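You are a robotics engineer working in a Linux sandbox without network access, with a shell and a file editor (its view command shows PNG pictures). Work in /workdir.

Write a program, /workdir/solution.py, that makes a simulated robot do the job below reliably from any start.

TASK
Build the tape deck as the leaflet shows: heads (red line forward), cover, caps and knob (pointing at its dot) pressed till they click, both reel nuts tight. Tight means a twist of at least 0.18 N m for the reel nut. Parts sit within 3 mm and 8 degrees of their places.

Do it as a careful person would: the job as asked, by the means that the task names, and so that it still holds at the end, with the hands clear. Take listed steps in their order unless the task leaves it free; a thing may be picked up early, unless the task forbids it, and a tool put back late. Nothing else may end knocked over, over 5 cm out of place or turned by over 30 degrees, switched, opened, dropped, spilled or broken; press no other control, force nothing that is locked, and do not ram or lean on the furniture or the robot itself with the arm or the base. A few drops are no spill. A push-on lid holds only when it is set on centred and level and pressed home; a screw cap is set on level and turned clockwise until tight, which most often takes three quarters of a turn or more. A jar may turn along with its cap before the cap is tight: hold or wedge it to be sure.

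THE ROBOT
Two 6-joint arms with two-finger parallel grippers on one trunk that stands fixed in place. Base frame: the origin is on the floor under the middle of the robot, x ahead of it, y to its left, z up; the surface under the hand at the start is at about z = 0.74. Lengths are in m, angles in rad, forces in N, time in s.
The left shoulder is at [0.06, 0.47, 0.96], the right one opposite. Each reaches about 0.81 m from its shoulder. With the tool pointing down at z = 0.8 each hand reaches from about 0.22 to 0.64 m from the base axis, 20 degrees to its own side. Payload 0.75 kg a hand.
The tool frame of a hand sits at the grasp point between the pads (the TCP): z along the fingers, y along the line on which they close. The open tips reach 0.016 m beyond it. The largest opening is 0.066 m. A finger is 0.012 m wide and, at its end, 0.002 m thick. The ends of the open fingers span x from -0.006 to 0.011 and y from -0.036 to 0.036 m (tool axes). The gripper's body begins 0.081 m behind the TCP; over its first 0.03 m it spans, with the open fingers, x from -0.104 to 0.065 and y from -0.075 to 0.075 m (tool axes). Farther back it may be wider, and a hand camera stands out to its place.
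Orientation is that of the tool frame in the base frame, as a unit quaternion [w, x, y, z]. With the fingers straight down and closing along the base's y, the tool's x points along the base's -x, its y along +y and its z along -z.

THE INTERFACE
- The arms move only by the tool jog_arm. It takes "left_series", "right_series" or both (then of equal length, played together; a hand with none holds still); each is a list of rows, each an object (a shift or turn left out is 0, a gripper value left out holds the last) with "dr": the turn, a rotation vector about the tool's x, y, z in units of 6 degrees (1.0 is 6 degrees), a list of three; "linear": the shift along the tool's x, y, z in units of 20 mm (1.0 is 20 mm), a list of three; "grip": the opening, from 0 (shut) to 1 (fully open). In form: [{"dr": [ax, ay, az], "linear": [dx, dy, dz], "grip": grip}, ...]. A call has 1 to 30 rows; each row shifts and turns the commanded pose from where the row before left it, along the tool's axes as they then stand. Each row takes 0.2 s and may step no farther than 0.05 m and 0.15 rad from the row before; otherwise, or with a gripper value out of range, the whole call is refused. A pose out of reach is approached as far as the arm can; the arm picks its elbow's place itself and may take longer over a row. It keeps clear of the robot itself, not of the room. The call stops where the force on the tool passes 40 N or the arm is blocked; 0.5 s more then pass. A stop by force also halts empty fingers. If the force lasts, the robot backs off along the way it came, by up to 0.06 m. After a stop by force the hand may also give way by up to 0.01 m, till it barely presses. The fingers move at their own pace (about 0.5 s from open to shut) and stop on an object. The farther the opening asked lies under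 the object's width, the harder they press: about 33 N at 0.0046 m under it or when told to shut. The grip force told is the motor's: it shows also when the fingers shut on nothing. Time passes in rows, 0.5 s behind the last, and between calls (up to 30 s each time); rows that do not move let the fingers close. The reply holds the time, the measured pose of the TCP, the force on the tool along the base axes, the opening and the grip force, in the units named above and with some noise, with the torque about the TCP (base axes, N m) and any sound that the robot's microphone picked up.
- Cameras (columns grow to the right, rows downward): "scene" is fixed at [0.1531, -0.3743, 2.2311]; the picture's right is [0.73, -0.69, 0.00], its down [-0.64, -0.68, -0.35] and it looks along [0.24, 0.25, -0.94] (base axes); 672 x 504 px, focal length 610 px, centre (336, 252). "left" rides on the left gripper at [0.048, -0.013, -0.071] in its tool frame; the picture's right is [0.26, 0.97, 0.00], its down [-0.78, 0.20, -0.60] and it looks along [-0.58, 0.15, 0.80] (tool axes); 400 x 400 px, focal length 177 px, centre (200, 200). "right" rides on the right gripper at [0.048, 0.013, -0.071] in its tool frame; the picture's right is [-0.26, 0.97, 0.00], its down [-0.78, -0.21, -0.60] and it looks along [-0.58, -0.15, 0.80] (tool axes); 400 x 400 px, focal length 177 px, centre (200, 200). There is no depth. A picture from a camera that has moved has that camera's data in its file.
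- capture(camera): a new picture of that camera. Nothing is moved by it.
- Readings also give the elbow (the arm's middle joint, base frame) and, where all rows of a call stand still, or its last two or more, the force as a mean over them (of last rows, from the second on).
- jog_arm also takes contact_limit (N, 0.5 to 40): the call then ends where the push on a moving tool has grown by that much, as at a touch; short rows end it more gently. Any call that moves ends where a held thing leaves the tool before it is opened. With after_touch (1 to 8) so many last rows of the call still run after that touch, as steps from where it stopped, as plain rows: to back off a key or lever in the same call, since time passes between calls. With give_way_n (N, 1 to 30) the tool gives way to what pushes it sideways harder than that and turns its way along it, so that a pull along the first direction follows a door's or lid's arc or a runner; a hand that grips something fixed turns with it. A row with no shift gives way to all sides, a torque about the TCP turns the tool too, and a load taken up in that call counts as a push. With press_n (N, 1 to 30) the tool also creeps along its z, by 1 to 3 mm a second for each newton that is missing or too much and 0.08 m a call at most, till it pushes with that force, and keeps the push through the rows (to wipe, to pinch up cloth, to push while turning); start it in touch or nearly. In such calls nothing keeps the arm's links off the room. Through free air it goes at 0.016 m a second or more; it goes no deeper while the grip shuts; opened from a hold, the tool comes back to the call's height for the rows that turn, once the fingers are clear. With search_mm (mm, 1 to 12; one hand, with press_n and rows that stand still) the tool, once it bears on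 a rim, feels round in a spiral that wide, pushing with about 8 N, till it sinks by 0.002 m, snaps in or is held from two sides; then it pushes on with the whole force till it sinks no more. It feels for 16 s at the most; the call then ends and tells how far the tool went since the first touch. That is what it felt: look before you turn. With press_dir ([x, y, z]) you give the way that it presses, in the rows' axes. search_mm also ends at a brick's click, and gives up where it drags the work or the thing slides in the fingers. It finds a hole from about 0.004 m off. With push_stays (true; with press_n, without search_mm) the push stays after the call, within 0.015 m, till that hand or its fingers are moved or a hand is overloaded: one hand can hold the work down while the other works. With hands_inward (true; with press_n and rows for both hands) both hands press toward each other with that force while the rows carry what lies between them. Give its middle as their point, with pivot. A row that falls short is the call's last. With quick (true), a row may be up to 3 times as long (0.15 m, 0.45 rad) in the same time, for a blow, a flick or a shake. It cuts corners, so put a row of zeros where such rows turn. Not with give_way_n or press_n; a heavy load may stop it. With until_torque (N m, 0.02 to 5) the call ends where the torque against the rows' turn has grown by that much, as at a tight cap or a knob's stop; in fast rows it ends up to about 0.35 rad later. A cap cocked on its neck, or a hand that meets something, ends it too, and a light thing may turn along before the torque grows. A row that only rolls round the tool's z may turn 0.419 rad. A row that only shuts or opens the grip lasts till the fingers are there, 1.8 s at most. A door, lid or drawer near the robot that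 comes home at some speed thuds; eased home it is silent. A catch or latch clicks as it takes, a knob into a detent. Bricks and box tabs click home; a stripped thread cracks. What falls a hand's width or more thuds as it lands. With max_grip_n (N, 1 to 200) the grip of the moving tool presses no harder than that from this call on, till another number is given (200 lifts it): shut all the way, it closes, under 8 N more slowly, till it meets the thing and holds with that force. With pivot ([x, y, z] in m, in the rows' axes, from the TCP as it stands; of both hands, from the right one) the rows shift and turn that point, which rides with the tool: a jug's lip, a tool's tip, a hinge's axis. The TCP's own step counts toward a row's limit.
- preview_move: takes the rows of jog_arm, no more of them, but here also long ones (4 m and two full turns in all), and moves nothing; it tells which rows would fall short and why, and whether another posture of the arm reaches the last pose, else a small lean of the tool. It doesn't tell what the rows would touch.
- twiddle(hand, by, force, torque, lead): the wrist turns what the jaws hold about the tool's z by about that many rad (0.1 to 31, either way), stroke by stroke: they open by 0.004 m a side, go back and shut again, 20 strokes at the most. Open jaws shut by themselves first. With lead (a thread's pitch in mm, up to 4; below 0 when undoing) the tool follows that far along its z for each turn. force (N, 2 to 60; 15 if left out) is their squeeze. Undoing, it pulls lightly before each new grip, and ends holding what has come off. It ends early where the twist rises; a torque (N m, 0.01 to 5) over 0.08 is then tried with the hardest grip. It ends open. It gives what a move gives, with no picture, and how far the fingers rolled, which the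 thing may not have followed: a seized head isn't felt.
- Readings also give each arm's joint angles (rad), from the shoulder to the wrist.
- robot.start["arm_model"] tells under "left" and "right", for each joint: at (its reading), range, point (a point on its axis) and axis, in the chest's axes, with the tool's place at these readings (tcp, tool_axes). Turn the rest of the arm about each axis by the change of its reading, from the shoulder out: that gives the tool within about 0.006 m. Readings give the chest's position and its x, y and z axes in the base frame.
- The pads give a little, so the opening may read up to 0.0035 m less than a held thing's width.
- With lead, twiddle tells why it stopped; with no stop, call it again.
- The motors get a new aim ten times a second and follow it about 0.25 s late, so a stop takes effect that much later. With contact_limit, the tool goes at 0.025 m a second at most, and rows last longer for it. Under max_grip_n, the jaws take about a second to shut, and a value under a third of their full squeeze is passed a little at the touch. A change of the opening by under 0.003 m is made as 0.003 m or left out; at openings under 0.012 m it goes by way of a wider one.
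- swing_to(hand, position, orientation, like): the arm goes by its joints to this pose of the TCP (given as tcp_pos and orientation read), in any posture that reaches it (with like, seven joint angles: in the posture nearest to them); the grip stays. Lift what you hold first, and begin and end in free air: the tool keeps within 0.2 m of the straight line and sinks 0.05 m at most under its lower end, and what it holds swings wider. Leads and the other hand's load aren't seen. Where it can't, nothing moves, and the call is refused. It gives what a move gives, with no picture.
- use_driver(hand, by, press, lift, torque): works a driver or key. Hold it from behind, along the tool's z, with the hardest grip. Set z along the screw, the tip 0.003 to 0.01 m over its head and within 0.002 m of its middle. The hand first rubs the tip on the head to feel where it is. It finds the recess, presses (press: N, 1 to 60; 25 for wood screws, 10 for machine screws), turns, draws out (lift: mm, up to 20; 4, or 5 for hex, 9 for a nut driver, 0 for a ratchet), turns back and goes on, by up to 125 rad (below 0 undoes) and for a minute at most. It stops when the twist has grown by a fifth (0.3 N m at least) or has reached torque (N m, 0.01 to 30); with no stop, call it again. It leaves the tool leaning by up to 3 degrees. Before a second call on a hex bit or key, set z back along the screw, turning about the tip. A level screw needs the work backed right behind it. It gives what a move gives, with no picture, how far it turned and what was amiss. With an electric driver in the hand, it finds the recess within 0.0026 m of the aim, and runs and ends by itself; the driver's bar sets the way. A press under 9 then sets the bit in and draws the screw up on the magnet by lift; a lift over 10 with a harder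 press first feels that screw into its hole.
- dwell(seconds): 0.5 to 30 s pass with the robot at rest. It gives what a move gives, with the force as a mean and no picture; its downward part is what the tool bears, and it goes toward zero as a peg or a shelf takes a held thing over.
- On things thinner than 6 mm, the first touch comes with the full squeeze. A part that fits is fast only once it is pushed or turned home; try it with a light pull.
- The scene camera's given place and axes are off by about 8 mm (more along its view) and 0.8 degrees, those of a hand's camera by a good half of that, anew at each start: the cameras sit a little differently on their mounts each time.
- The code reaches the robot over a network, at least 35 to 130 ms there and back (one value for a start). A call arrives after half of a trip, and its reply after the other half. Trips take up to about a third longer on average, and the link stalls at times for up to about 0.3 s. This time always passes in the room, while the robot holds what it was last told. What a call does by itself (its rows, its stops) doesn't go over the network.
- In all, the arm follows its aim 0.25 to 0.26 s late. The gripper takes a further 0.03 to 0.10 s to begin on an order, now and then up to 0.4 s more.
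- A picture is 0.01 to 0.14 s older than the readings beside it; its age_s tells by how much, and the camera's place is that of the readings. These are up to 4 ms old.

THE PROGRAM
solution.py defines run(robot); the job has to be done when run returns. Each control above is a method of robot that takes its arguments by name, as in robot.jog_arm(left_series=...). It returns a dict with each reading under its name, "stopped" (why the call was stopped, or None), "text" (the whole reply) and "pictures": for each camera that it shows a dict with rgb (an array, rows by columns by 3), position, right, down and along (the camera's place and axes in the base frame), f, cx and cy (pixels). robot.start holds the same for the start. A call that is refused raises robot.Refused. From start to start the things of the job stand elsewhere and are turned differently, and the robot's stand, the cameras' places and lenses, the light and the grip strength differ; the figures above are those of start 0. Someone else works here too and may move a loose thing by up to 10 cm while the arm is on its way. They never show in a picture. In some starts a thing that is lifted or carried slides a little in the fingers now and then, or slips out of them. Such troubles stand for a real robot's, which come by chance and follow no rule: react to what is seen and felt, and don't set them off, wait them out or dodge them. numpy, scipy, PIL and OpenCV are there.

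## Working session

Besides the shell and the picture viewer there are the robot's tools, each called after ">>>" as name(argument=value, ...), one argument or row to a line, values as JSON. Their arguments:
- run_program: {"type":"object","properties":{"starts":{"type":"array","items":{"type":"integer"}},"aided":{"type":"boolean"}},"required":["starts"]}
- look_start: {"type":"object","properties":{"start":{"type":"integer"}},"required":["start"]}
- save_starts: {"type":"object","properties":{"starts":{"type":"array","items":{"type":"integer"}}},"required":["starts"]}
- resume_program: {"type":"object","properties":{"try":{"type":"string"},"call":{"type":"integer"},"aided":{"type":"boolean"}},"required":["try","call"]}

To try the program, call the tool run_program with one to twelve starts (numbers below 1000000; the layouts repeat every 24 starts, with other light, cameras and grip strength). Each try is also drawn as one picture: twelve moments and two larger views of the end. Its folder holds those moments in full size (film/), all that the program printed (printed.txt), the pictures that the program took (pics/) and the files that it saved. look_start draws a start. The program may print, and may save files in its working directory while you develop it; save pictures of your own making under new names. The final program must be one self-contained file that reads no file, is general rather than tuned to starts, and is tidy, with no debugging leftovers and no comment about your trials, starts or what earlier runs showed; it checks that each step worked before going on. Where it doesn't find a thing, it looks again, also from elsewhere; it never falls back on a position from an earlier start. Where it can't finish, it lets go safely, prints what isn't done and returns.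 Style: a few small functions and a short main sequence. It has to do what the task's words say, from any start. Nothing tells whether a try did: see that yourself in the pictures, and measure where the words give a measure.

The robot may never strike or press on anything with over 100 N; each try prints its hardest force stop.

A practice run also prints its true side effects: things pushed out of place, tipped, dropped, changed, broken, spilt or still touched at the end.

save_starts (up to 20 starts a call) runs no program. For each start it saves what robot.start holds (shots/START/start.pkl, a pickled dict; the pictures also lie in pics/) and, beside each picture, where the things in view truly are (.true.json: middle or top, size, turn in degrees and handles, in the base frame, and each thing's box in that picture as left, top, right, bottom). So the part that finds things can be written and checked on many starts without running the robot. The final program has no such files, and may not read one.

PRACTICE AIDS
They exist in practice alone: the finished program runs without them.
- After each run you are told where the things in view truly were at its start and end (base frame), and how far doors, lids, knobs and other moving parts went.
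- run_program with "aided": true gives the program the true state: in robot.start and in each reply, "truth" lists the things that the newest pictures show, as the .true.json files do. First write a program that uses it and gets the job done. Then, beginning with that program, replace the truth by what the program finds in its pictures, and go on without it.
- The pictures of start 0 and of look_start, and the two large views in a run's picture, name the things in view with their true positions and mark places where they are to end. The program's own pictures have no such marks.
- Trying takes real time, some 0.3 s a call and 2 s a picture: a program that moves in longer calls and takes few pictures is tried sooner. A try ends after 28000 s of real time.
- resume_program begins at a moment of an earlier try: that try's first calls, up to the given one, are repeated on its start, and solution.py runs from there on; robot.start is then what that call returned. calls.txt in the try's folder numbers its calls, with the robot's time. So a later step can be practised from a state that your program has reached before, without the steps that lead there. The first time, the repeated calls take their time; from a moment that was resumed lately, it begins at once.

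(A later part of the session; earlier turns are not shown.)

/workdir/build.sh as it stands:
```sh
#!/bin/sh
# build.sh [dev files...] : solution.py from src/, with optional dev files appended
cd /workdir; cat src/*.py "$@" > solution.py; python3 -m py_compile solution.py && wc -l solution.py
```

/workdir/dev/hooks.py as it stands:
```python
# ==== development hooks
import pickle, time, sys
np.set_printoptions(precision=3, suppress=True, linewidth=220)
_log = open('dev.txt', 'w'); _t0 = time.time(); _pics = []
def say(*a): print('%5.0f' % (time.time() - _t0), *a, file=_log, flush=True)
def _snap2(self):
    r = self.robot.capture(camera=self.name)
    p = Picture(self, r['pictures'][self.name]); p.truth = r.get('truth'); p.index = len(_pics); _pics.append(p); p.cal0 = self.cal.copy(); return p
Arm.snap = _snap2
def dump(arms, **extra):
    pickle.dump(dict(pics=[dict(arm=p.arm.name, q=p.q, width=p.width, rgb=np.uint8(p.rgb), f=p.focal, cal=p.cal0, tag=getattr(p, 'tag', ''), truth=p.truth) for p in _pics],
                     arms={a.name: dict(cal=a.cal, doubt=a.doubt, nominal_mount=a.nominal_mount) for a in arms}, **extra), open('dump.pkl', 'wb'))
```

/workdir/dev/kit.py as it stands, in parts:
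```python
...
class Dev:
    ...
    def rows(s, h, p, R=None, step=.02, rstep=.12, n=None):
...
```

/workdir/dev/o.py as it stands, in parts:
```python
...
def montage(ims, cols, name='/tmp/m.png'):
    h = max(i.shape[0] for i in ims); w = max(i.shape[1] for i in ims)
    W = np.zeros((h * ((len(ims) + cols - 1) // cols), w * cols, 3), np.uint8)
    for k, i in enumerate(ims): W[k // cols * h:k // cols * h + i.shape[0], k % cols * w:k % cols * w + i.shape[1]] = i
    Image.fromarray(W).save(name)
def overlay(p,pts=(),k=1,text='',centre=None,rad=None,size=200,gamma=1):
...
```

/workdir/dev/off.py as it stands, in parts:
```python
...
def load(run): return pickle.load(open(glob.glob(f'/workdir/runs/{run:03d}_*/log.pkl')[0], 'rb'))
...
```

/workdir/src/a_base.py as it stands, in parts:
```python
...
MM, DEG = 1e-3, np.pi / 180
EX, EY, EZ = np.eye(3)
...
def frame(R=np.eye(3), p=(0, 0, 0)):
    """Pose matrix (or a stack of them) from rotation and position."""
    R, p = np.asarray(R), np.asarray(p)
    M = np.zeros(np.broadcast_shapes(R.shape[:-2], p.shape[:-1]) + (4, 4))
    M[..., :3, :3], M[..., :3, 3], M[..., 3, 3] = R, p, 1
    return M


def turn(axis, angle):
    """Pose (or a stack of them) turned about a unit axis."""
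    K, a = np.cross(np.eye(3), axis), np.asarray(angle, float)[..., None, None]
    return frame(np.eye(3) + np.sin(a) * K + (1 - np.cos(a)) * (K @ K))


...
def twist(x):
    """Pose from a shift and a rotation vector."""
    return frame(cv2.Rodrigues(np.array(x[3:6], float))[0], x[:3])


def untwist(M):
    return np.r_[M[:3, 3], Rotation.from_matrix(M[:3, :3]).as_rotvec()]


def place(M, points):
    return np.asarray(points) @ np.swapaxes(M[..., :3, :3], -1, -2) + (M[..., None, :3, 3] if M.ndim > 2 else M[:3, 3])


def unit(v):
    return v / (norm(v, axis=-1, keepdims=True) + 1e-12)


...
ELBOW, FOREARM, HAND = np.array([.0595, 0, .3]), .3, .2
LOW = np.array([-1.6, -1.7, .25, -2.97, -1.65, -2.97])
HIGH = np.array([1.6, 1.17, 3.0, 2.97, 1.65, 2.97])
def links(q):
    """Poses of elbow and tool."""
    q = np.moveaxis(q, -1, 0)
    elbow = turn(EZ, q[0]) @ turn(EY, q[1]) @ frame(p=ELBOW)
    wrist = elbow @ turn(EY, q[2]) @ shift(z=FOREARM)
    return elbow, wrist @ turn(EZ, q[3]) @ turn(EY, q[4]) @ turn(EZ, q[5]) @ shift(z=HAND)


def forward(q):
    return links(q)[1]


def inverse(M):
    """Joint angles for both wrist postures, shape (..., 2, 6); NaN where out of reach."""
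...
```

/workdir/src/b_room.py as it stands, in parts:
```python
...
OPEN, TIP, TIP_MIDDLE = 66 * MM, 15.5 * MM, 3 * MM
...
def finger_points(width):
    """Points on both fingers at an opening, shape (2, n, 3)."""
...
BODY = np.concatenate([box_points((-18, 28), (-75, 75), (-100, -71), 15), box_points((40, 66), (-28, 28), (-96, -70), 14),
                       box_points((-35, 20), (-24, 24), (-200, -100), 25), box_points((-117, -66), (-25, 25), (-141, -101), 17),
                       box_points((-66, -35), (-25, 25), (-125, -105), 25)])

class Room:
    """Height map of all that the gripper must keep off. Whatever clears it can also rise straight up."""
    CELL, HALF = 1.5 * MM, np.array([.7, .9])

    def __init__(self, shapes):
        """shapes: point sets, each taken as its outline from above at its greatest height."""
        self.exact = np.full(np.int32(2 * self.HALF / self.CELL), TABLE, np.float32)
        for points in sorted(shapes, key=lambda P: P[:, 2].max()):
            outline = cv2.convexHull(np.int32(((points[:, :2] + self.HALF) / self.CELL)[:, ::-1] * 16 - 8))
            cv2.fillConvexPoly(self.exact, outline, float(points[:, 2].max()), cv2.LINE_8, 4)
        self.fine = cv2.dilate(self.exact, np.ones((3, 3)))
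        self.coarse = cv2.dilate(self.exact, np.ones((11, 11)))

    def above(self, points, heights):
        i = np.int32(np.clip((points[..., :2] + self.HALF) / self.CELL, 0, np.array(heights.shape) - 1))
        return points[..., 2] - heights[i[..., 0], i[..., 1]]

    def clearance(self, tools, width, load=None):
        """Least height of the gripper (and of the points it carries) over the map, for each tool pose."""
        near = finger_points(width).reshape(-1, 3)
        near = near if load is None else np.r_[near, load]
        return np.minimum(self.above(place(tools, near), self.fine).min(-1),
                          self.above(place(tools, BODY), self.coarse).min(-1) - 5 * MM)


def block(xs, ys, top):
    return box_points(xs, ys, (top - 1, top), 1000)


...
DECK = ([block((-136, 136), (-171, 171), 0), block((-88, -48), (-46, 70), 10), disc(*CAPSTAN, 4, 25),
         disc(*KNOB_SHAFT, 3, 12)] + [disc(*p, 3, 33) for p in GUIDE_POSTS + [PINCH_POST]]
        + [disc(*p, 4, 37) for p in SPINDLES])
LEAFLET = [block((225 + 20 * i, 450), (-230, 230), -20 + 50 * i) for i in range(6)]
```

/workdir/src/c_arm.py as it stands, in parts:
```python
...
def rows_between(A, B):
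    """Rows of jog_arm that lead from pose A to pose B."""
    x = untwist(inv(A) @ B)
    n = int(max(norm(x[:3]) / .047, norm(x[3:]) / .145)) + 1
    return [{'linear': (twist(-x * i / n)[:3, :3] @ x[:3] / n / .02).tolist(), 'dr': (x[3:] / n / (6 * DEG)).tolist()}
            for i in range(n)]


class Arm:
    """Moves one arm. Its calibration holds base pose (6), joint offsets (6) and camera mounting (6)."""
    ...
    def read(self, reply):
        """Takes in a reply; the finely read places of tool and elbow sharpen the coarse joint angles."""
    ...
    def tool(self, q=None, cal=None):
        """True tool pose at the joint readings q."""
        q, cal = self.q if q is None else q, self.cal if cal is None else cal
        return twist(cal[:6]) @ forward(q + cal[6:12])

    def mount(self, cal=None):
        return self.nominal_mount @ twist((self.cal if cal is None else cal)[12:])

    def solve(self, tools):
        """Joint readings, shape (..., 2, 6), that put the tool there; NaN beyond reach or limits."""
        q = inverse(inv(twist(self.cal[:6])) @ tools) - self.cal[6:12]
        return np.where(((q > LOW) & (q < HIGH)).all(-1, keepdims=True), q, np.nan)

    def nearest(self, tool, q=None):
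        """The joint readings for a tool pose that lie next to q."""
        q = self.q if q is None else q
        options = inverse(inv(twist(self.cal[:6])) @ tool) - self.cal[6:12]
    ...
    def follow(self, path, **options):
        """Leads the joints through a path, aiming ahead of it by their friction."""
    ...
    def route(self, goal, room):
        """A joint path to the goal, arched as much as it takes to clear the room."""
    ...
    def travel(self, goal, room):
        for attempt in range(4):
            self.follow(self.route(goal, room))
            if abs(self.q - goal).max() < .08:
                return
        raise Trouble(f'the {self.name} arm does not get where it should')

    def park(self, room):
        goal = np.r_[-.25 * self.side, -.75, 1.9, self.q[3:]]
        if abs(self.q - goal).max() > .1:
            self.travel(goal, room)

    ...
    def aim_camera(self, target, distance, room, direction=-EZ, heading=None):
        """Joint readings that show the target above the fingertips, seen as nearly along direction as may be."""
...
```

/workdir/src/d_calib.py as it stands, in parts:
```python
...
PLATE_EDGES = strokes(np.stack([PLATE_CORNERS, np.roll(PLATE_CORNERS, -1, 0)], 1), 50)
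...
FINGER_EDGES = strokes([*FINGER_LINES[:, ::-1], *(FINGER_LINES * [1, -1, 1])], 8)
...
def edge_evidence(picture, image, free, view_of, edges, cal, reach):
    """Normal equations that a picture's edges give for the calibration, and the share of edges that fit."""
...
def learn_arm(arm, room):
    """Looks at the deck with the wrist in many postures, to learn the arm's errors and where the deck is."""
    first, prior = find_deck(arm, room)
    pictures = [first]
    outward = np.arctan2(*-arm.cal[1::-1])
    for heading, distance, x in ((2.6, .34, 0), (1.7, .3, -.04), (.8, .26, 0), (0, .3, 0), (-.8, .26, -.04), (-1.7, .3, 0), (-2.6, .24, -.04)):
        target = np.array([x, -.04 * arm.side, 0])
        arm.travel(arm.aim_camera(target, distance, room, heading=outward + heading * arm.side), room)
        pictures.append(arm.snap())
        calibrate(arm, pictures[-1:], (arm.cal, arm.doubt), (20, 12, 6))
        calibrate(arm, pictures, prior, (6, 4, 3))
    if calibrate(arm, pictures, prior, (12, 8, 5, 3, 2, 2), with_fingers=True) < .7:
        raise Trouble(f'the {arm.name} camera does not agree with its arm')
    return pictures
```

```bash
cd /workdir && cat >> dev/o.py <<'E'

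_loadrun=loadrun
def loadrun(run,start=None,own=False):
    arms,pics,D=_loadrun(run,start,own)
    for p,d in zip(pics,D['pics']): p.truth=d.get('truth')
    return arms,pics,D
E
for s in 24 25 27 28 29 30 31; do cat runs/014_start$s/dev.txt | cut -c1-400; done; cat > /tmp/a.py <<'E'
exec(open('/workdir/dev/o.py').read())
arms,pics,D=loadrun(14,32)
S=[p for p in pics if p.arm.name=='left']
a=arms['left']
for p in S: print(edge_evidence(p,p.rgb.min(2),p.free,lambda c: inv(a.tool(p.q,c)@a.mount(c)),PLATE_EDGES,a.cal,2)[2])
b=np.max([p.rgb.mean(2) for p in S],0)
print(edge_evidence(S[0],b,np.ones_like(b),lambda c: inv(a.mount(c)),FINGER_EDGES,a.cal,2)[2])
montage([overlay(p,[PLATE_EDGES[0]],text=f'{p.index} {p.arm.name}') for p in S],4)
print(a.cal*1e3)
arms,pics,D=loadrun(14,24)
for x in D['known'][15:]: print(x)
E
python3 /tmp/a.py
```

```text
   86 ['reel table', 'full reel', 'reel table', 'empty reel', 'roller spacer', 'guide roller', 'roller spacer', 'guide roller', 'roller spacer', 'pinch roller', 'reel nut', 'reel nut', 'roller cap', 'roller cap', 'roller cap', 'erase head', 'record head', 'play head']
  196 clock 279.5
   85 ['reel table', 'full reel', 'reel table', 'empty reel', 'roller spacer', 'guide roller', 'roller spacer', 'guide roller', 'roller spacer', 'pinch roller', 'reel nut', 'reel nut', 'roller cap', 'roller cap', 'roller cap', 'erase head']
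   95 roller spacer 0 no view of that place
  180 clock 272.1
   82 ['reel table', 'full reel', 'reel table', 'empty reel', 'roller spacer', 'guide roller', 'roller spacer', 'guide roller', 'roller spacer', 'pinch roller', 'reel nut', 'roller cap', 'roller cap', 'roller cap', 'erase head', 'record head', 'reel nut', 'play head', 'head cover']
  114 play head 0 no free way
  141 roller cap 0 the right arm does not get where it should
  143 roller cap 0.03 the right arm does not get where it should
  148 roller cap 0 no view of that place
  151 roller cap 0.03 the right arm does not get where it should
  153 roller cap 0.06 the right arm does not get where it should
  155 roller cap 0.1 the right arm does not get where it should
  157 reel nut 0 the right arm does not get where it should
  163 reel nut 0 the right arm does not get where it should
  165 reel nut 0.03 the right arm does not get where it should
  167 reel nut 0.06 the right arm does not get where it should
  169 reel nut 0.1 the right arm does not get where it should
  172 roller cap 0 the right arm does not get where it should
  201 reel table 0 no view of that place
  211 clock 322.0
   84 ['reel table', 'full reel', 'reel table', 'empty reel', 'roller spacer', 'guide roller', 'roller spacer', 'guide roller', 'roller spacer', 'pinch roller', 'reel nut', 'reel nut', 'roller cap', 'roller cap', 'roller cap', 'erase head', 'record head', 'play head']
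  136 roller cap 0 the right arm does not get where it should
  139 roller cap 0.03 the right arm does not get where it should
  146 roller cap 0 the right arm does not get where it should
  148 roller cap 0.03 the right arm does not get where it should
  156 guide roller 0 the right arm does not get where it should
  158 guide roller 0.03 the right arm does not get where it should
  163 guide roller 0 the right arm does not get where it should
  165 guide roller 0.03 the right arm does not get where it should
  166 guide roller 0.06 the right arm does not get where it should
  169 guide roller 0.1 the right arm does not get where it should
  208 clock 326.1
   87 ['reel table', 'full reel', 'reel table', 'empty reel', 'roller spacer', 'guide roller', 'roller spacer', 'guide roller', 'roller spacer', 'pinch roller', 'reel nut', 'reel nut', 'roller cap', 'roller cap', 'roller cap', 'erase head', 'record head', 'play head']
  144 guide roller 0 the right arm does not get where it should
  146 guide roller 0.03 the right arm does not get where it should
  149 guide roller 0.06 the right arm does not get where it should
  151 guide roller 0.1 the right arm does not get where it should
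  153 roller cap 0 the right arm does not get where it should
  155 roller cap 0.03 the right arm does not get where it should
  158 roller cap 0.06 the right arm does not get where it should
  160 roller cap 0.1 the right arm does not get where it should
  162 roller cap 0 the right arm does not get where it should
  165 roller cap 0.03 the right arm does not get where it should
  166 roller cap 0.06 the right arm does not get where it should
  168 roller cap 0.1 the right arm does not get where it should
  170 reel table 0 the right arm does not get where it should
  173 reel table 0.03 the right arm does not get where it should
  175 reel table 0.06 the right arm does not get where it should
  223 clock 315.9
   88 ['reel table', 'full reel', 'reel table', 'empty reel', 'roller spacer', 'guide roller', 'roller spacer', 'guide roller', 'roller spacer', 'pinch roller', 'reel nut', 'reel nut', 'roller cap', 'roller cap', 'roller cap', 'erase head', 'record head']
  124 roller spacer 0 no view of that place
  133 roller cap 0 the right arm does not get where it should
  135 roller cap 0.03 the right arm does not get where it should
  137 roller cap 0.06 the right arm does not get where it should
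  139 roller cap 0 no view of that place
  144 roller cap 0 the right arm does not get where it should
  147 roller cap 0.03 the right arm does not get where it should
  150 roller cap 0.06 the right arm does not get where it should
  152 roller cap 0 no view of that place
  165 guide roller 0 no view of that place
  176 reel nut 0 no view of that place
  183 guide roller 0 no view of that place
  187 pinch roller 0 no view of that place
  193 reel table 0 no view of that place
  205 clock 285.0
   85 ['reel table', 'full reel', 'reel table', 'empty reel', 'roller spacer', 'guide roller', 'roller spacer', 'guide roller', 'roller spacer', 'pinch roller', 'reel nut', 'reel nut', 'roller cap', 'roller cap', 'roller cap', 'erase head']
  186 clock 276.2
1.0
0.9937106918238994
0.9939024390243902
0.96875
0.9871794871794872
0.9941520467836257
0.6821192052980133
0.9736842105263158
1.0
[-414.551  617.955  146.897    0.93     0.644  -25.495   -0.       5.342   -1.354   70.336   -9.198  -74.314    1.492   -1.857    0.9      2.396   -0.667    7.135]
{'name': 'erase head', 'centre': [0.523, 0.152, 0.75], 'size': [0.02, 0.022, 0.028], 'yaw': -35.0, 'tilt': 90, 'foot_top_z': [0.74, 0.76]}
{'name': 'record head', 'centre': [0.572, 0.383, 0.75], 'size': [0.02, 0.022, 0.028], 'yaw': 132.0, 'tilt': 90, 'foot_top_z': [0.74, 0.76]}
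{'name': 'play head', 'centre': [0.543, 0.325, 0.75], 'size': [0.02, 0.022, 0.028], 'yaw': 78.0, 'tilt': 90, 'foot_top_z': [0.74, 0.76]}
```

```bash
cd /workdir && sed -i 's/with_fingers=True) < .7/with_fingers=True) < .5/' src/d_calib.py && sed -n 112,135p runs/014_start28/calls.txt | cut -c1-330
```

```text
112 213.6 s capture
113 216.7 s jog_arm
114 217.5 s jog_arm
115 218.3 s jog_arm
116 219.2 s jog_arm
117 220.1 s jog_arm
118 220.9 s jog_arm
119 221.8 s jog_arm
120 222.6 s jog_arm
121 224.2 s jog_arm
122 224.4 s capture
123 231.1 s jog_arm
124 231.2 s capture
125 235.3 s jog_arm
126 236.2 s jog_arm
127 237.0 s jog_arm
128 237.8 s jog_arm
129 239.4 s jog_arm
130 240.2 s jog_arm
131 241.1 s jog_arm
132 241.9 s jog_arm
133 243.2 s jog_arm
134 243.3 s capture
135 245.2 s jog_arm
```

```bash
cd /workdir && cat >> dev/hooks.py <<'E'
_calls = open('jog.txt', 'w'); _jog = Arm.jog
def _jog2(self, rows, **o):
    r = _jog(self, rows, **o)
    print(r['clock'], self.name, len(rows), o, 'stopped:', r['stopped'], 'q', self.q, 'tip', place(self.tool(), [0, 0, TIP]) * 1e3, 'w %.1f' % (self.width * 1e3), 'F', r[self.name + '_force'], 'T', r[self.name + '_ft_torque'], 'G', r[self.name + '_grip_force'],
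          '|', ' / '.join(l for l in r['text'].split('\n') if not l.startswith(('left_', 'right_', 'chest', 'clock'))), file=_calls, flush=True)
    return r
Arm.jog = _jog2
def quick(arms, run, start):
    D = pickle.load(open(f'/workdir/runs/{run:03d}_start{start}/dump.pkl', 'rb'))
    for a in arms:
        v = D['arms'][a.name]; a.cal, a.doubt, a.nominal_mount = v['cal'], v['doubt'], v['nominal_mount']
    return D
E
cat > dev/exp3.py <<'E'
def run(robot):
    left, right = arms = Arm(robot, 'left'), Arm(robot, 'right')
    D = quick(arms, 14, 28); arm = right
    room = Room(DECK + LEAFLET + [block((-300, 300), (-700, 700), -45)])
    try:
        left.park(room)
        T = twist(arm.cal[:6]) @ frame(p=-arm.shoulder)
        for c in ([0.276, -0.389, 0.758], [0.224, -0.55, 0.747], [0.282, -0.438, 0.758]):
            p = place(T, np.array(c)); out = unit((p - arm.cal[:3]) * [1, 1, 0])
            for direction, d in ((-EZ, .16), (-EZ + .8 * place(turn(EZ, .9), out), .15), (-EZ + .8 * out, .15)):
                try:
                    q = arm.aim_camera(p, d, room, direction)
                    r = robot.preview_move(right_series=rows_between(forward(arm.q), forward(q))[:30])
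                    say(c, 'goal', q, r['text'][:600])
                    arm.follow(arm.route(q, room)); say('  got', arm.q, arm.reply['stopped'])
                except Trouble as e: say(e)
    finally:
        say('clock', right.reply['clock']); dump(arms)
E
./build.sh dev/hooks.py dev/exp3.py
```

```text
533 solution.py
```

>>> run_program(
  starts=[28],
)

```text
start 28: the program ran to its end; ended at 25 s after 19 calls; force stops 0; side effects: none; picture: runs/015_start28/film.png
truly, at the start (base frame, m): reel table middle [0.622, 0.184, 0.748], turned -143.0 degrees; full reel middle [0.53, 0.129, 0.782], turned -113.0 degrees; reel table middle [0.615, -0.349, 0.748], turned 82.0 degrees; empty reel middle [0.476, -0.465, 0.782], turned -97.0 degrees; roller spacer middle [0.539, 0.284, 0.745], turned -37.0 degrees; guide roller middle [0.224, -0.55, 0.747], turned 122.0 degrees; roller spacer middle [0.248, -0.138, 0.745], turned 33.0 degrees; guide roller middle [0.598, -0.205, 0.747], turned 92.0 degrees; roller spacer middle [0.26, 0.049, 0.745], turned -66.0 degrees; pinch roller middle [0.611, -0.426, 0.747], turned -22.0 degrees; reel nut middle [0.303, -0.616, 0.749], turned 105.0 degrees; reel nut middle [0.476, -0.607, 0.749], turned -31.0 degrees; roller cap middle [0.276, -0.389, 0.758], turned -42.0 degrees; roller cap middle [0.282, -0.438, 0.758], turned -134.0 degrees; roller cap middle [0.319, -0.477, 0.758], turned -14.0 degrees; erase head middle [0.419, 0.045, 0.75], turned -98.0 degrees
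truly, at the end (base frame, m): reel table middle [0.622, 0.184, 0.748], turned -143.0 degrees; full reel middle [0.53, 0.129, 0.782], turned -113.0 degrees; reel table middle [0.615, -0.349, 0.748], turned 82.0 degrees; empty reel middle [0.476, -0.465, 0.782], turned -97.0 degrees; roller spacer middle [0.539, 0.284, 0.745], turned -37.0 degrees; guide roller middle [0.224, -0.55, 0.747], turned 122.0 degrees; roller spacer middle [0.248, -0.138, 0.745], turned 33.0 degrees; guide roller middle [0.598, -0.205, 0.747], turned 92.0 degrees; roller spacer middle [0.26, 0.049, 0.745], turned -66.0 degrees; pinch roller middle [0.611, -0.426, 0.747], turned -22.0 degrees; reel nut middle [0.303, -0.616, 0.749], turned 105.0 degrees; reel nut middle [0.476, -0.607, 0.749], turned -31.0 degrees; roller cap middle [0.276, -0.389, 0.758], turned -42.0 degrees; roller cap middle [0.282, -0.438, 0.758], turned -134.0 degrees; roller cap middle [0.319, -0.477, 0.758], turned -14.0 degrees; erase head middle [0.419, 0.045, 0.75], turned -98.0 degrees
```

```bash
cd /workdir && cat runs/015_start28/dev.txt; cut -c1-500 runs/015_start28/jog.txt | tail -9
```

```text
    2 [0.276, -0.389, 0.758] goal [ 0.406  0.221  2.177 -0.007  1.134 -0.297] every row is in reach
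    3   got [ 0.41   0.219  2.164  0.     1.136 -0.294] None
    4 [0.276, -0.389, 0.758] goal [-0.103  0.004  2.575  0.629  0.739 -1.554] every row is in reach
    5   got [-0.104  0.005  2.579  0.62   0.739 -1.555] None
    6 [0.276, -0.389, 0.758] goal [ 0.028 -0.212  2.833  0.917  0.385 -0.964] every row is in reach
    7   got [ 0.028 -0.212  2.832  0.925  0.384 -0.971] None
    7 [0.224, -0.55, 0.747] goal [ 0.119 -0.208  2.821 -0.665  0.643 -1.241] right hand would fall short: row 9, 10, 11, 12, 13, 14 (row 9: the arm would meet the robot's body; short by 0.009 m and 0.122 rad; no clear posture reaches the last pose from here)
    9   got [ 0.05  -0.344  2.832  0.358  0.489 -1.098] None
    9 [0.224, -0.55, 0.747] goal [-0.685 -0.173  2.749  0.313  0.568 -1.405] right hand would fall short: row 1, 2, 3 (row 1: the arm would meet the robot's body; short by 0.041 m and 0.122 rad; no clear posture reaches the last pose from here; it does with the tool turned by [-0.122, 0.227, 0.017] rad about the base axes)
   10   got [-0.559 -0.258  2.766  0.337  0.561 -1.347] None
   10 [0.224, -0.55, 0.747] goal [-0.559 -0.26   2.835  0.216  0.446 -0.417] right hand would fall short: row 3, 4, 5, 6 (row 3: the arm would meet the robot's body; short by 0.002 m and 0.07 rad; no clear posture reaches the last pose from here; it does with the tool turned by [-0.122, 0.227, -0.017] rad about the base axes)
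   10   got [-0.568 -0.325  2.81   0.262  0.481 -0.771] None
   11 [0.282, -0.438, 0.758] goal [-0.234 -0.247  2.788  0.766  0.492  1.281] right hand would fall short: row 1, 2, 3, 4, 5, 6, 7, 8, 9, 10, 11, 12, 13, 14, 15, 16 (row 1: the arm would meet the robot's body; short by 0.006 m and 0.122 rad; another posture of the arm reaches the last pose)
   12   got [-0.569 -0.325  2.811  0.271  0.483 -0.773] None
   12 [0.282, -0.438, 0.758] goal [-0.23  -0.157  2.738  0.664  0.517 -2.354] right hand would fall short: row 1 (row 1: the arm would meet the robot's body; short by 0.008 m and 0.122 rad; another posture of the arm reaches the last pose)
   14   got [-0.226 -0.156  2.748  0.661  0.507 -2.342] None
   14 [0.282, -0.438, 0.758] goal [-0.096 -0.275  2.89   0.893  0.285 -0.692] every row is in reach
   16   got [-0.097 -0.275  2.883  0.89   0.285 -0.696] None
   16 clock 24.5
5.5 right 10 {} stopped: None q [ 0.41   0.219  2.164  0.     1.136 -0.294] tip [-134.112 -221.254    6.571] w 66.0 F [1.0, 0.3, 1.8] T [-0.01, 0.04, 0.0] G 0.0 | right joints allow a turn about the tool's z of: [3.316, -2.618]
7.9 right 8 {} stopped: None q [-0.104  0.005  2.579  0.62   0.739 -1.555] tip [-156.266 -257.569   -8.775] w 66.0 F [0.6, 0.7, 1.1] T [-0.01, 0.06, -0.02] G 0.0 | right joints allow a turn about the tool's z of: [4.538, -1.396]
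10.4 right 8 {} stopped: None q [ 0.028 -0.212  2.832  0.925  0.384 -0.971] tip [-167.039 -248.468   -7.191] w 66.0 F [0.5, -0.9, 1.0] T [0.01, 0.01, 0.05] G 0.0 | right joints allow a turn about the tool's z of: [1.047, -1.047]
12.8 right 17 {} stopped: None q [ 0.05  -0.344  2.832  0.358  0.489 -1.098] tip [-190.113 -275.478    0.841] w 66.0 F [-0.1, 1.5, -0.1] T [-0.01, -0.02, -0.05] G 0.1 | right hand out of reach, approached as far as the arm can: row 7 (row 7: the arm would meet the robot's body; short by 0.005 m and 0.07 rad) / right joints allow a turn about the tool's z of: [1.396, 0.0]
14.4 right 5 {} stopped: None q [-0.559 -0.258  2.766  0.337  0.561 -1.347] tip [-194.549 -383.239   -2.884] w 65.8 F [1.1, 1.9, 0.8] T [-0.05, 0.14, -0.16] G 0.1 | right hand out of reach, approached as far as the arm can: row 4 (row 4: the arm would meet the robot's body; short by 0.023 m and 0.087 rad) / right joints allow a turn about the tool's z of: [1.745, 0.0]
16.2 right 8 {} stopped: None q [-0.568 -0.325  2.81   0.262  0.481 -0.771] tip [-197.111 -397.445    0.736] w 66.0 F [1.7, -0.7, -1.9] T [0.03, 0.04, 0.04] G 0.0 | right hand out of reach, approached as far as the arm can: row 5 (row 5: the arm would meet the robot's body; short by 0.002 m and 0.07 rad) / right joints allow a turn about the tool's z of: [0.0, -0.349]
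17.2 right 18 {} stopped: None q [-0.569 -0.325  2.811  0.271  0.483 -0.773] tip [-197.433 -396.31     0.513] w 66.0 F [1.7, 0.1, -1.0] T [-0.01, -0.04, -0.04] G 0.1 | right hand out of reach, approached as far as the arm can: row 1 (row 1: the arm would meet the robot's body; short by 0.007 m and 0.122 rad) / right joints allow a turn about the tool's z of: [0.0, -0.349]
20.7 right 13 {} stopped: None q [-0.226 -0.156  2.748  0.661  0.507 -2.342] tip [-161.046 -300.747   -9.754] w 66.0 F [-0.9, -0.4, 0.4] T [0.0, 0.05, -0.01] G 0.1 | right joints allow a turn about the tool's z of: [4.014, -0.698]
24.5 right 15 {} stopped: None q [-0.097 -0.275  2.883  0.89   0.285 -0.696] tip [-162.253 -290.709   -5.957] w 66.0 F [0.9, 0.9, 0.3] T [-0.04, 0.0, -0.03] G 0.1 | right joints allow a turn about the tool's z of: [0.349, -1.047]
```

```bash
cd /workdir && cat > dev/exp3.py <<'E'
import re
def run(robot):
    left, right = arms = Arm(robot, 'left'), Arm(robot, 'right')
    D = quick(arms, 14, 28); arm = right
    room = Room(DECK + LEAFLET + [block((-300, 300), (-700, 700), -45)])
    rng = np.random.default_rng(0); out = []
    try:
        left.park(room)
        for j4 in (0, 1.2, -1.2):
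            arm.travel(np.array([0, -.2, 2.0, j4, .9, 0]), room)
            n = 0
            while n < 160:
                q = np.r_[rng.uniform(-1.2, 1.3), rng.uniform(-.7, .9), rng.uniform(1.9, 3.0), np.clip(j4 + rng.uniform(-1.2, 1.2), -2.9, 2.9), rng.uniform(.25, 1.65), rng.uniform(-2.9, 2.9)]
                M = forward(q); p = M[:3, 3] + arm.shoulder
                if M[2, 2] > -.3 or not .74 < p[2] < .95 or p[0] < .15 or norm(M[:2, 3]) > .33: continue
                n += 1
                path = arm.q + (1 - np.linspace(1, 0, 25)[:, None] ** 1.5) * (q - arm.q); P = forward(path); rows = []
                for A, B in zip(P, P[1:]):
                    x = untwist(inv(A) @ B); rows.append({'linear': (x[:3] / .02).tolist(), 'dr': (x[3:] / (6 * DEG)).tolist()})
                out.append((path, robot.preview_move(right_series=rows)['text']))
    finally:
        pickle.dump(out, open('prev.pkl', 'wb'))
E
./build.sh dev/hooks.py dev/exp3.py
```

```text
537 solution.py
```

>>> run_program(
  starts=[28],
)

```text
start 28: the program ran to its end; ended at 71 s after 484 calls; force stops 0; side effects: none; picture: runs/016_start28/film.png
truly, at the start (base frame, m): reel table middle [0.622, 0.184, 0.748], turned -143.0 degrees; full reel middle [0.53, 0.129, 0.782], turned -113.0 degrees; reel table middle [0.615, -0.349, 0.748], turned 82.0 degrees; empty reel middle [0.476, -0.465, 0.782], turned -97.0 degrees; roller spacer middle [0.539, 0.284, 0.745], turned -37.0 degrees; guide roller middle [0.224, -0.55, 0.747], turned 122.0 degrees; roller spacer middle [0.248, -0.138, 0.745], turned 33.0 degrees; guide roller middle [0.598, -0.205, 0.747], turned 92.0 degrees; roller spacer middle [0.26, 0.049, 0.745], turned -66.0 degrees; pinch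 roller middle [0.611, -0.426, 0.747], turned -22.0 degrees; reel nut middle [0.303, -0.616, 0.749], turned 105.0 degrees; reel nut middle [0.476, -0.607, 0.749], turned -31.0 degrees; roller cap middle [0.276, -0.389, 0.758], turned -42.0 degrees; roller cap middle [0.282, -0.438, 0.758], turned -134.0 degrees; roller cap middle [0.319, -0.477, 0.758], turned -14.0 degrees; erase head middle [0.419, 0.045, 0.75], turned -98.0 degrees
truly, at the end (base frame, m): reel table middle [0.622, 0.184, 0.748], turned -143.0 degrees; full reel middle [0.53, 0.129, 0.782], turned -113.0 degrees; reel table middle [0.615, -0.349, 0.748], turned 82.0 degrees; empty reel middle [0.476, -0.465, 0.782], turned -97.0 degrees; roller spacer middle [0.539, 0.284, 0.745], turned -37.0 degrees; roller spacer middle [0.248, -0.138, 0.745], turned 33.0 degrees; guide roller middle [0.598, -0.205, 0.747], turned 92.0 degrees; roller spacer middle [0.26, 0.049, 0.745], turned -66.0 degrees; pinch roller middle [0.611, -0.426, 0.747], turned -22.0 degrees; reel nut middle [0.303, -0.616, 0.749], turned 105.0 degrees; reel nut middle [0.476, -0.607, 0.749], turned -31.0 degrees; roller cap middle [0.276, -0.389, 0.758], turned -42.0 degrees; roller cap middle [0.282, -0.438, 0.758], turned -134.0 degrees; roller cap middle [0.319, -0.477, 0.758], turned -14.0 degrees; erase head middle [0.419, 0.045, 0.75], turned -98.0 degrees; record head middle [0.445, 0.283, 0.75], turned 55.0 degrees
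```

```bash
cd /workdir && cat > /tmp/a.py <<'E'
exec(open('/workdir/dev/o.py').read())
import re,collections
out=pickle.load(open('runs/016_start28/prev.pkl','rb'))
free=[];bad=[];why=collections.Counter()
for path,t in out:
    m=re.search(r'\(row (\d+): ([^;]*);',t)
    if not m: free+=list(path[1:]); continue
    k=int(m[1]); why[m[2]]+=1
    free+=list(path[1:k])
    if 'body' in m[2] or 'itself' in m[2]: bad.append(path[k])
free=np.array(free);bad=np.array(bad); print(why,len(free),len(bad))
pickle.dump((free,bad),open('dev/selfcol.pkl','wb'))
G=np.r_[BODY,finger_points(OPEN).reshape(-1,3)]
def feat(q):
    P=place(forward(q),G); return P
Pf=feat(free).reshape(-1,3); Pb=feat(bad)
r=norm(Pf[:,:2],axis=1)
for z in np.arange(-.24,.2,.02):
    m=(Pf[:,2]>z)&(Pf[:,2]<z+.02)
    if m.any(): print('z %.2f minr %.3f minx %.3f'%(z,r[m].min(),Pf[m,0].min()))
for q,P in list(zip(bad,Pb))[:25]:
    r=norm(P[:,:2],axis=1); i=r.argmin(); print(q,'r %.3f'%r[i],P[i],G[i]*1e3)
E
python3 /tmp/a.py
```

```text
Counter({"the arm would meet the robot's body": 165}) 10606 165
z -0.24 minr 0.132 minx 0.113
z -0.22 minr 0.117 minx 0.099
z -0.20 minr 0.109 minx 0.068
z -0.18 minr 0.102 minx 0.062
z -0.16 minr 0.099 minx 0.053
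z -0.14 minr 0.100 minx 0.049
z -0.12 minr 0.089 minx 0.025
z -0.10 minr 0.082 minx 0.020
z -0.08 minr 0.080 minx 0.017
z -0.06 minr 0.056 minx -0.020
z -0.04 minr 0.047 minx -0.026
z -0.02 minr 0.041 minx -0.029
z -0.00 minr 0.025 minx 0.003
z 0.02 minr 0.024 minx -0.004
z 0.04 minr 0.019 minx -0.008
z 0.06 minr 0.048 minx -0.009
z 0.08 minr 0.056 minx 0.004
z 0.10 minr 0.077 minx 0.006
z 0.12 minr 0.099 minx 0.014
z 0.14 minr 0.123 minx 0.040
z 0.16 minr 0.143 minx 0.074
z 0.18 minr 0.169 minx 0.106
[ 0.101 -0.533  2.913  0.16   0.303  1.474] r 0.083 [ 0.082  0.011 -0.052] [  -6.5  -75.  -100. ]
[-0.889 -0.539  2.748  0.283  0.94  -1.707] r 0.063 [ 0.038 -0.051  0.005] [  28.   75. -100.]
[ 0.438 -0.192  2.617 -0.085  0.955  1.52 ] r 0.093 [ 0.079  0.05  -0.029] [ 28. -75. -71.]
[0.616 0.605 2.049 0.457 1.366 2.605] r 0.207 [ 0.174  0.112 -0.049] [-117.       8.333 -101.   ]
[ 0.211 -0.363  2.819 -0.792  0.886 -0.514] r 0.073 [ 0.069 -0.024 -0.024] [  16.5   75.  -100. ]
[-0.269  0.183  2.435 -0.313  1.12   0.923] r 0.136 [ 0.128 -0.046 -0.05 ] [ 66. -28. -70.]
[ 0.144  0.22   2.5   -0.245  1.025  2.466] r 0.107 [ 0.106 -0.007 -0.158] [ -2.  -35.   15.5]
[-0.865  0.178  2.621  0.622  1.053 -1.875] r 0.090 [ 0.084 -0.032 -0.055] [ 28.  75. -71.]
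[-0.4   -0.1    2.433 -0.064  1.39  -1.85 ] r 0.102 [ 0.084 -0.059 -0.063] [-2.  35.  15.5]
[-0.294 -0.648  2.86  -0.582  0.648 -0.672] r 0.072 [ 0.055 -0.047 -0.022] [  28.   75. -100.]
[ 0.65  -0.179  2.762 -1.085  1.113 -1.044] r 0.092 [ 0.079  0.047 -0.085] [-117.   25. -101.]
[-0.925 -0.308  2.75   0.781  0.798  1.742] r 0.068 [ 0.035 -0.058 -0.051] [-117.  -25. -101.]
[-0.734  0.582  2.62   1.009  1.121 -1.524] r 0.095 [ 0.094 -0.012 -0.153] [ 66. -28. -70.]
[ 0.488  0.226  2.6   -0.104  0.426 -1.129] r 0.125 [ 0.113  0.053 -0.126] [ 28.  75. -71.]
[ 0.874  0.099  2.649 -0.502  0.585  1.828] r 0.111 [ 0.085  0.071 -0.101] [ 28. -75. -71.]
[ 0.739 -0.292  2.74  -0.676  0.92  -1.871] r 0.053 [ 0.032  0.043 -0.035] [-117.   25. -101.]
[0.585 0.102 2.539 0.424 0.596 2.085] r 0.127 [ 0.12   0.041 -0.074] [-117.  -25. -101.]
[-0.087 -0.064  2.496  0.418  1.456  0.483] r 0.092 [ 0.09   0.017 -0.   ] [ 30.225 -63.575 -48.   ]
[ 1.06  -0.683  2.971 -0.834  0.576  1.332] r 0.055 [0.034 0.043 0.064] [  20.  -24. -200.]
[ 0.84   0.061  2.764 -0.749  0.485 -1.431] r 0.097 [ 0.017  0.096 -0.106] [-117.   25. -101.]
[-0.763 -0.32   2.757  0.57   0.882  2.295] r 0.034 [ 0.03  -0.016 -0.004] [-117.     -25.    -114.333]
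[ 0.538  0.151  2.662 -1.044  0.511 -0.998] r 0.141 [ 0.139  0.02  -0.085] [ -18.   75. -100.]
[-0.033  0.201  2.506  0.101  1.039 -0.467] r 0.113 [ 0.112  0.007 -0.056] [ 66.  28. -70.]
[-0.456 -0.541  2.651 -0.093  1.15   0.958] r 0.072 [ 0.042 -0.058  0.017] [ 28. -75. -71.]
[ 0.223 -0.079  2.743  0.104  0.458  1.834] r 0.100 [ 0.094  0.036 -0.064] [ -18.  -75. -100.]
```

```bash
cd /workdir && cat > /tmp/a.py <<'E'
exec(open('/workdir/dev/o.py').read())
free,bad=pickle.load(open('dev/selfcol.pkl','rb'))
G=np.r_[BODY[::3],finger_points(OPEN).reshape(-1,3)[::5]]
def seg(P,a,b):
    d=(b-a); t=np.clip(((P-a)*d).sum(-1)/(d*d).sum(-1),0,1); return norm(P-a-t[...,None]*d,axis=-1).min(-1)
def feat(q):
    E,M=links(q); P=place(M,G); e=E[:,None,:3,3]; w=(M[:,:3,3]-HAND*M[:,:3,2])[:,None]
    return np.stack([seg(P,np.array([0,0,-.3]),np.array([0,0,-.06])),seg(P,0*e,e),seg(P,e,e+.75*(w-e)),norm(w[:,0],axis=1)],1)
F,B=feat(free),feat(bad)
for i in range(4): print(np.percentile(F[:,i],[0,.1,1,5,20]),np.percentile(B[:,i],[0,20,50,80,95,100]))
best=[]
for a in np.arange(.08,.17,.005):
  for b in np.arange(.03,.14,.005):
    for c in np.arange(.03,.11,.005):
        t=np.array([a,b,c]); miss=(B[:,:3]>t).all(1).sum(); fa=(F[:,:3]<t).any(1).mean(); best.append((miss,fa,a,b,c))
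for m in (0,1,2,3,5,8,15): print(min([x for x in best if x[0]<=m],key=lambda x:x[1]))
for q,f in zip(bad,B):
    if f[0]>.12: print(q,f)
E
python3 /tmp/a.py
```

```text
[0.055 0.068 0.089 0.116 0.164] [0.054 0.082 0.103 0.13  0.165 0.227]
[0.03  0.053 0.08  0.111 0.161] [0.024 0.08  0.124 0.159 0.191 0.224]
[0.033 0.035 0.044 0.05  0.057] [0.035 0.056 0.071 0.084 0.092 0.095]
[0.104 0.115 0.144 0.182 0.238] [0.106 0.159 0.192 0.242 0.303 0.369]
(np.int64(0), np.float64(0.9992457099754856), np.float64(0.08), np.float64(0.06499999999999997), np.float64(0.09499999999999997))
(np.int64(1), np.float64(0.903922308127475), np.float64(0.15500000000000008), np.float64(0.03), np.float64(0.08499999999999996))
(np.int64(2), np.float64(0.8430133886479352), np.float64(0.1600000000000001), np.float64(0.03), np.float64(0.07999999999999997))
(np.int64(3), np.float64(0.7722986988497077), np.float64(0.1600000000000001), np.float64(0.03), np.float64(0.07499999999999998))
(np.int64(5), np.float64(0.7646615123514992), np.float64(0.15500000000000008), np.float64(0.03), np.float64(0.07499999999999998))
(np.int64(8), np.float64(0.18329247595700546), np.float64(0.1600000000000001), np.float64(0.03), np.float64(0.034999999999999996))
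(np.int64(12), np.float64(0.16226664152366585), np.float64(0.15500000000000008), np.float64(0.03), np.float64(0.03))
[0.616 0.605 2.049 0.457 1.366 2.605] [0.208 0.167 0.035 0.364]
[-0.269  0.183  2.435 -0.313  1.12   0.923] [0.148 0.149 0.049 0.264]
[ 0.488  0.226  2.6   -0.104  0.426 -1.129] [0.128 0.16  0.086 0.218]
[0.585 0.102 2.539 0.424 0.596 2.085] [0.127 0.136 0.063 0.236]
[ 0.538  0.151  2.662 -1.044  0.511 -0.998] [0.141 0.164 0.085 0.201]
[-0.902  0.611  2.326  0.398  1.053 -1.572] [0.13  0.176 0.092 0.293]
[ 0.22   0.5    2.5    1.135  1.07  -0.441] [0.146 0.183 0.075 0.246]
[ 1.163  0.119  2.61  -1.165  0.442  1.841] [0.173 0.172 0.069 0.216]
[ 0.917  0.189  2.584 -0.641  0.428  2.299] [0.151 0.178 0.068 0.223]
[ 0.778  0.047  2.577 -0.36   0.76  -0.573] [0.128 0.137 0.079 0.225]
[ 0.836  0.511  2.028  0.115  1.317 -0.46 ] [0.223 0.218 0.071 0.369]
[-0.63   0.426  2.463  0.351  0.886 -0.331] [0.129 0.168 0.073 0.257]
[ 0.783  0.594  2.396 -0.568  0.97   2.338] [0.124 0.175 0.048 0.275]
[ 1.132  0.362  2.275 -0.572  0.856 -1.714] [0.199 0.217 0.094 0.307]
[ 0.823  0.204  2.591 -0.705  0.635 -0.463] [0.13  0.154 0.077 0.221]
[0.135 0.618 2.707 1.901 1.109 2.376] [0.145 0.151 0.042 0.188]
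[-0.862  0.194  2.572  1.537  0.511  1.041] [0.147 0.176 0.066 0.226]
[ 0.429  0.132  2.516  0.44   0.915 -0.368] [0.142 0.151 0.074 0.242]
[-0.965  0.762  2.535  1.547  1.206 -0.791] [0.144 0.196 0.078 0.237]
[ 0.756  0.513  2.181  0.325  1.047 -2.359] [0.193 0.213 0.078 0.331]
[ 0.77  -0.121  2.578  0.638  0.622 -2.391] [0.157 0.159 0.081 0.224]
[-0.784  0.757  2.719  2.11   1.467 -0.968] [0.124 0.158 0.072 0.185]
[-0.951  0.223  2.759  1.695  0.552 -1.58 ] [0.133 0.153 0.09  0.173]
[ 0.723 -0.237  2.739  0.924  0.453  0.081] [0.13  0.139 0.072 0.179]
[ 0.462  0.761  2.07   0.773  1.344 -1.216] [0.227 0.224 0.08  0.359]
[ 0.303  0.307  2.577  1.128  0.765 -1.92 ] [0.153 0.177 0.091 0.225]
[-1.023  0.1    2.669  1.561  0.899  0.638] [0.151 0.162 0.055 0.199]
[-0.949  0.476  2.311  0.412  0.932  0.322] [0.167 0.205 0.058 0.297]
[-0.608  0.259  2.557  0.581  0.336  1.716] [0.151 0.174 0.071 0.231]
[ 0.847  0.269  2.536 -0.732  0.364  0.294] [0.172 0.206 0.072 0.236]
[ 1.066  0.489  2.601 -1.101  1.09   1.599] [0.121 0.153 0.055 0.218]
[ 1.119  0.172  2.599 -1.032  0.966  0.32 ] [0.138 0.157 0.058 0.219]
[ 0.89   0.519  2.295 -0.491  1.038 -0.298] [0.159 0.201 0.071 0.302]
[-0.528  0.268  2.305 -0.349  1.232 -1.141] [0.158 0.166 0.082 0.299]
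[ 0.889  0.466  2.361 -0.338  1.281 -2.116] [0.134 0.135 0.077 0.284]
[ 0.806  0.149  2.516 -0.093  0.691 -1.759] [0.143 0.157 0.092 0.242]
[ 0.804  0.542  2.228 -0.107  1.29   1.303] [0.126 0.172 0.05  0.319]
[ 0.902  0.401  2.652 -1.698  0.936 -0.624] [0.12  0.192 0.08  0.204]
[ 0.609  0.111  2.792 -1.487  0.841 -0.35 ] [0.122 0.144 0.074 0.163]
[-0.757  0.344  2.429 -0.307  0.762  1.478] [0.151 0.175 0.061 0.266]
[ 1.006  0.206  2.564 -0.661  0.828  1.548] [0.138 0.147 0.06  0.229]
[-0.202  0.197  2.727 -1.397  0.67  -0.666] [0.121 0.159 0.081 0.182]
[ 0.842  0.327  2.258 -0.14   1.492  0.929] [0.13  0.15  0.044 0.311]
[ 1.063  0.085  2.469 -0.546  0.796 -0.245] [0.17  0.179 0.072 0.255]
[-0.18   0.141  2.826 -1.725  0.754 -2.647] [0.122 0.111 0.074 0.153]
[ 0.707  0.526  2.472 -0.616  1.164  1.166] [0.123 0.146 0.05  0.254]
[ 1.021  0.13   2.677 -1.3    0.713 -2.74 ] [0.144 0.132 0.072 0.196]
```

```bash
cd /workdir && cat > /tmp/a.py <<'E'
exec(open('/workdir/dev/o.py').read())
free,bad=pickle.load(open('dev/selfcol.pkl','rb'))
G=np.r_[BODY[::2],finger_points(OPEN).reshape(-1,3)[::5]]
def seg(P,a,b):
    d=(b-a); t=np.clip(((P-a)*d).sum(-1)/(d*d).sum(-1),0,1); return norm(P-a-t[...,None]*d,axis=-1).min(-1)
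def feat(q):
    E,M=links(q); P=place(M,G); e=E[:,None,:3,3]; w=(M[:,:3,3]-HAND*M[:,:3,2])[:,None]
    box=norm(np.maximum(P*[1,-1,1]-[.11,.0,-.13],0),axis=-1).min(-1)
    return np.stack([seg(P,np.array([0,0,-.3]),np.array([0,0,-.03])),box,seg(P,0*e,e),q[:,2],abs(q[:,4])],1)
F,B=feat(free),feat(bad)
best=[]
for a in np.arange(.08,.17,.005):
  for b in np.arange(.0,.06,.005):
    for c in np.arange(.03,.11,.01):
        t=np.array([a,b,c]); miss=(B[:,:3]>t).all(1).sum(); fa=(F[:,:3]<t).any(1).mean(); best.append((miss,fa,a,b,c))
for m in (0,1,2,3,5,8,15,30): print(np.array(min([x for x in best if x[0]<=m]+[(9,9,0,0,0)],key=lambda x:x[1])))
for q,f in zip(bad,B):
    if f[0]>.115 and f[1]>.012: 
        P=place(forward(q),G); i=P[:,0].argmin(); print(q,f[:3],P[i],G[i])
E
python3 /tmp/a.py
```

```text
[9 9 0 0 0]
[1.    0.207 0.16  0.02  0.03 ]
[2.    0.186 0.155 0.02  0.03 ]
[3.    0.183 0.155 0.01  0.03 ]
[5.    0.181 0.155 0.    0.03 ]
[8.    0.136 0.14  0.02  0.03 ]
[15.     0.075  0.12   0.01   0.03 ]
[30.     0.049  0.105  0.01   0.03 ]
[-0.269  0.183  2.435 -0.313  1.12   0.923] [0.142 0.076 0.147] [ 0.102 -0.109 -0.128] [ 0.008 -0.035  0.015]
[-0.902  0.611  2.326  0.398  1.053 -1.572] [0.13  0.044 0.177] [ 0.086 -0.135 -0.142] [ 0.066  0.028 -0.083]
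[-0.119  0.148  2.553 -0.501  0.933  1.891] [0.116 0.053 0.13 ] [ 0.106 -0.089 -0.153] [ 0.008 -0.035  0.015]
[-0.63   0.426  2.463  0.351  0.886 -0.331] [0.127 0.051 0.168] [ 0.103 -0.109 -0.154] [ 0.031 -0.064 -0.06 ]
[-0.948 -0.262  2.715  0.418  0.667  0.245] [0.115 0.101 0.122] [ 0.052 -0.15  -0.043] [-0.018 -0.075 -0.1  ]
[ 1.132  0.362  2.275 -0.572  0.856 -1.714] [0.203 0.017 0.217] [ 0.032  0.254 -0.089] [-0.117 -0.025 -0.141]
[-0.811  0.116  2.737  1.232  0.612 -0.453] [0.12  0.054 0.15 ] [ 0.101 -0.064 -0.118] [ 0.028 -0.075 -0.086]
[-0.862  0.194  2.572  1.537  0.511  1.041] [0.147 0.114 0.176] [ 0.083 -0.165 -0.113] [-0.117  0.025 -0.141]
[-0.675  0.497  2.606  1.513  0.918  0.714] [0.115 0.057 0.176] [ 0.088 -0.074 -0.161] [-0.117 -0.025 -0.141]
[-0.663  0.319  2.635  1.476  0.826  0.907] [0.115 0.058 0.163] [ 0.089 -0.073 -0.126] [-0.117 -0.025 -0.141]
[-0.965  0.762  2.535  1.547  1.206 -0.791] [0.151 0.056 0.196] [ 0.105 -0.178 -0.16 ] [-0.035 -0.024 -0.2  ]
[-0.784  0.757  2.719  2.11   1.467 -0.968] [0.139 0.068 0.157] [ 0.097 -0.113 -0.147] [-0.035 -0.024 -0.2  ]
[-0.951  0.223  2.759  1.695  0.552 -1.58 ] [0.137 0.07  0.148] [ 0.087 -0.131 -0.054] [ 0.02  -0.024 -0.175]
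[-1.023  0.1    2.669  1.561  0.899  0.638] [0.151 0.117 0.162] [ 0.075 -0.131 -0.111] [-0.117 -0.025 -0.141]
[-0.949  0.476  2.311  0.412  0.932  0.322] [0.167 0.109 0.207] [ 0.093 -0.177 -0.154] [-0.018 -0.075 -0.071]
[-0.608  0.259  2.557  0.581  0.336  1.716] [0.151 0.076 0.174] [ 0.079 -0.13  -0.085] [-0.117 -0.025 -0.141]
[-0.414  0.721  2.151 -0.121  1.368 -0.503] [0.119 0.044 0.189] [ 0.105 -0.111 -0.208] [ 0.008 -0.035  0.015]
[-0.528  0.268  2.305 -0.349  1.232 -1.141] [0.158 0.108 0.164] [ 0.095 -0.129 -0.123] [0.005 0.035 0.015]
[-0.757  0.344  2.429 -0.307  0.762  1.478] [0.151 0.108 0.178] [ 0.072 -0.159 -0.103] [-0.018 -0.075 -0.071]
[-0.18   0.141  2.826 -1.725  0.754 -2.647] [0.122 0.063 0.111] [ 0.068 -0.132  0.002] [-0.117 -0.025 -0.141]
```

```bash
cd /workdir && sed -i 's/\[.11,.0,-.13\]/[.11,9,-.13]/' /tmp/a.py && sed -i 's/f\[0\]>.115 and f\[1\]>.012/f[0]>.105 and f[1]>.02/' /tmp/a.py && python3 /tmp/a.py
```

```text
[0.    0.085 0.11  0.02  0.03 ]
[1.    0.078 0.105 0.02  0.03 ]
[2.    0.069 0.11  0.01  0.03 ]
[3.    0.062 0.1   0.015 0.03 ]
[5.    0.052 0.1   0.01  0.03 ]
[5.    0.052 0.1   0.01  0.03 ]
[15.     0.039  0.09   0.01   0.03 ]
[28.     0.027  0.085  0.005  0.03 ]
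[ 0.133  0.112  2.42  -0.161  1.352 -1.767] [0.105 0.037 0.115] [ 0.102 -0.026 -0.089] [-0.002  0.033  0.015]
```

```bash
cd /workdir && python3 - <<'E'
s=open('src/b_room.py').read()
s=s.replace('''

class Room:''','''
HULL = np.r_[BODY[::5], finger_points(OPEN)[:, [0, 10, 77, 87]].reshape(-1, 3)]


def clear_of_self(tools):
    """Whether the gripper keeps off the arm's own column and platform, for tool poses in the shoulder's frame."""
    P = place(tools, HULL)
    column = norm(np.maximum(P, [-9, -9, -.03]) + [0, 0, .03], axis=-1)
    platform = norm(np.maximum(P[..., ::2] - [.11, -.13], 0), axis=-1)
    return ((column > .11) & (platform > .02)).all(-1)


class Room:''')
open('src/b_room.py','w').write(s)
s=open('src/c_arm.py').read()
s=s.replace('''        q = inverse(inv(twist(self.cal[:6])) @ tools) - self.cal[6:12]
        return np.where(((q > LOW) & (q < HIGH)).all(-1, keepdims=True), q, np.nan)
''','''        q = inverse(inv(twist(self.cal[:6])) @ tools) - self.cal[6:12]
        q[~((q > LOW) & (q < HIGH)).all(-1)] = np.nan
        folded = q[..., 2] > 1.8
        q[folded] = np.where(clear_of_self(forward(q[folded]))[:, None], q[folded], np.nan)
        return q
''')
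open('src/c_arm.py','w').write(s)
E
cat > /tmp/a.py <<'E'
exec(open('/workdir/dev/o.py').read())
free,bad=pickle.load(open('dev/selfcol.pkl','rb'))
print(len(HULL),clear_of_self(forward(bad)).sum(),clear_of_self(forward(free)).mean(),bad[:,2].min())
ims=[]
for s in (24,27,29):
    arms,pics,D=loadrun(14,s)
    for p in pics:
        if p.tag and p.tag[0]=='close' and ('head' in p.tag[1] or 'spacer' in p.tag[1]):
            T=twist(p.arm.cal[:6])@frame(p=-p.arm.shoulder); c=place(T,np.array(p.tag[2]))
            ims.append(overlay(p,text=f'{s}.{p.index} {p.tag[1][:8]}',centre=c,rad=.032,size=160))
montage(ims,10)
E
python3 /tmp/a.py
```

```text
70 1 0.9235338487648501 2.0276579632658462
```

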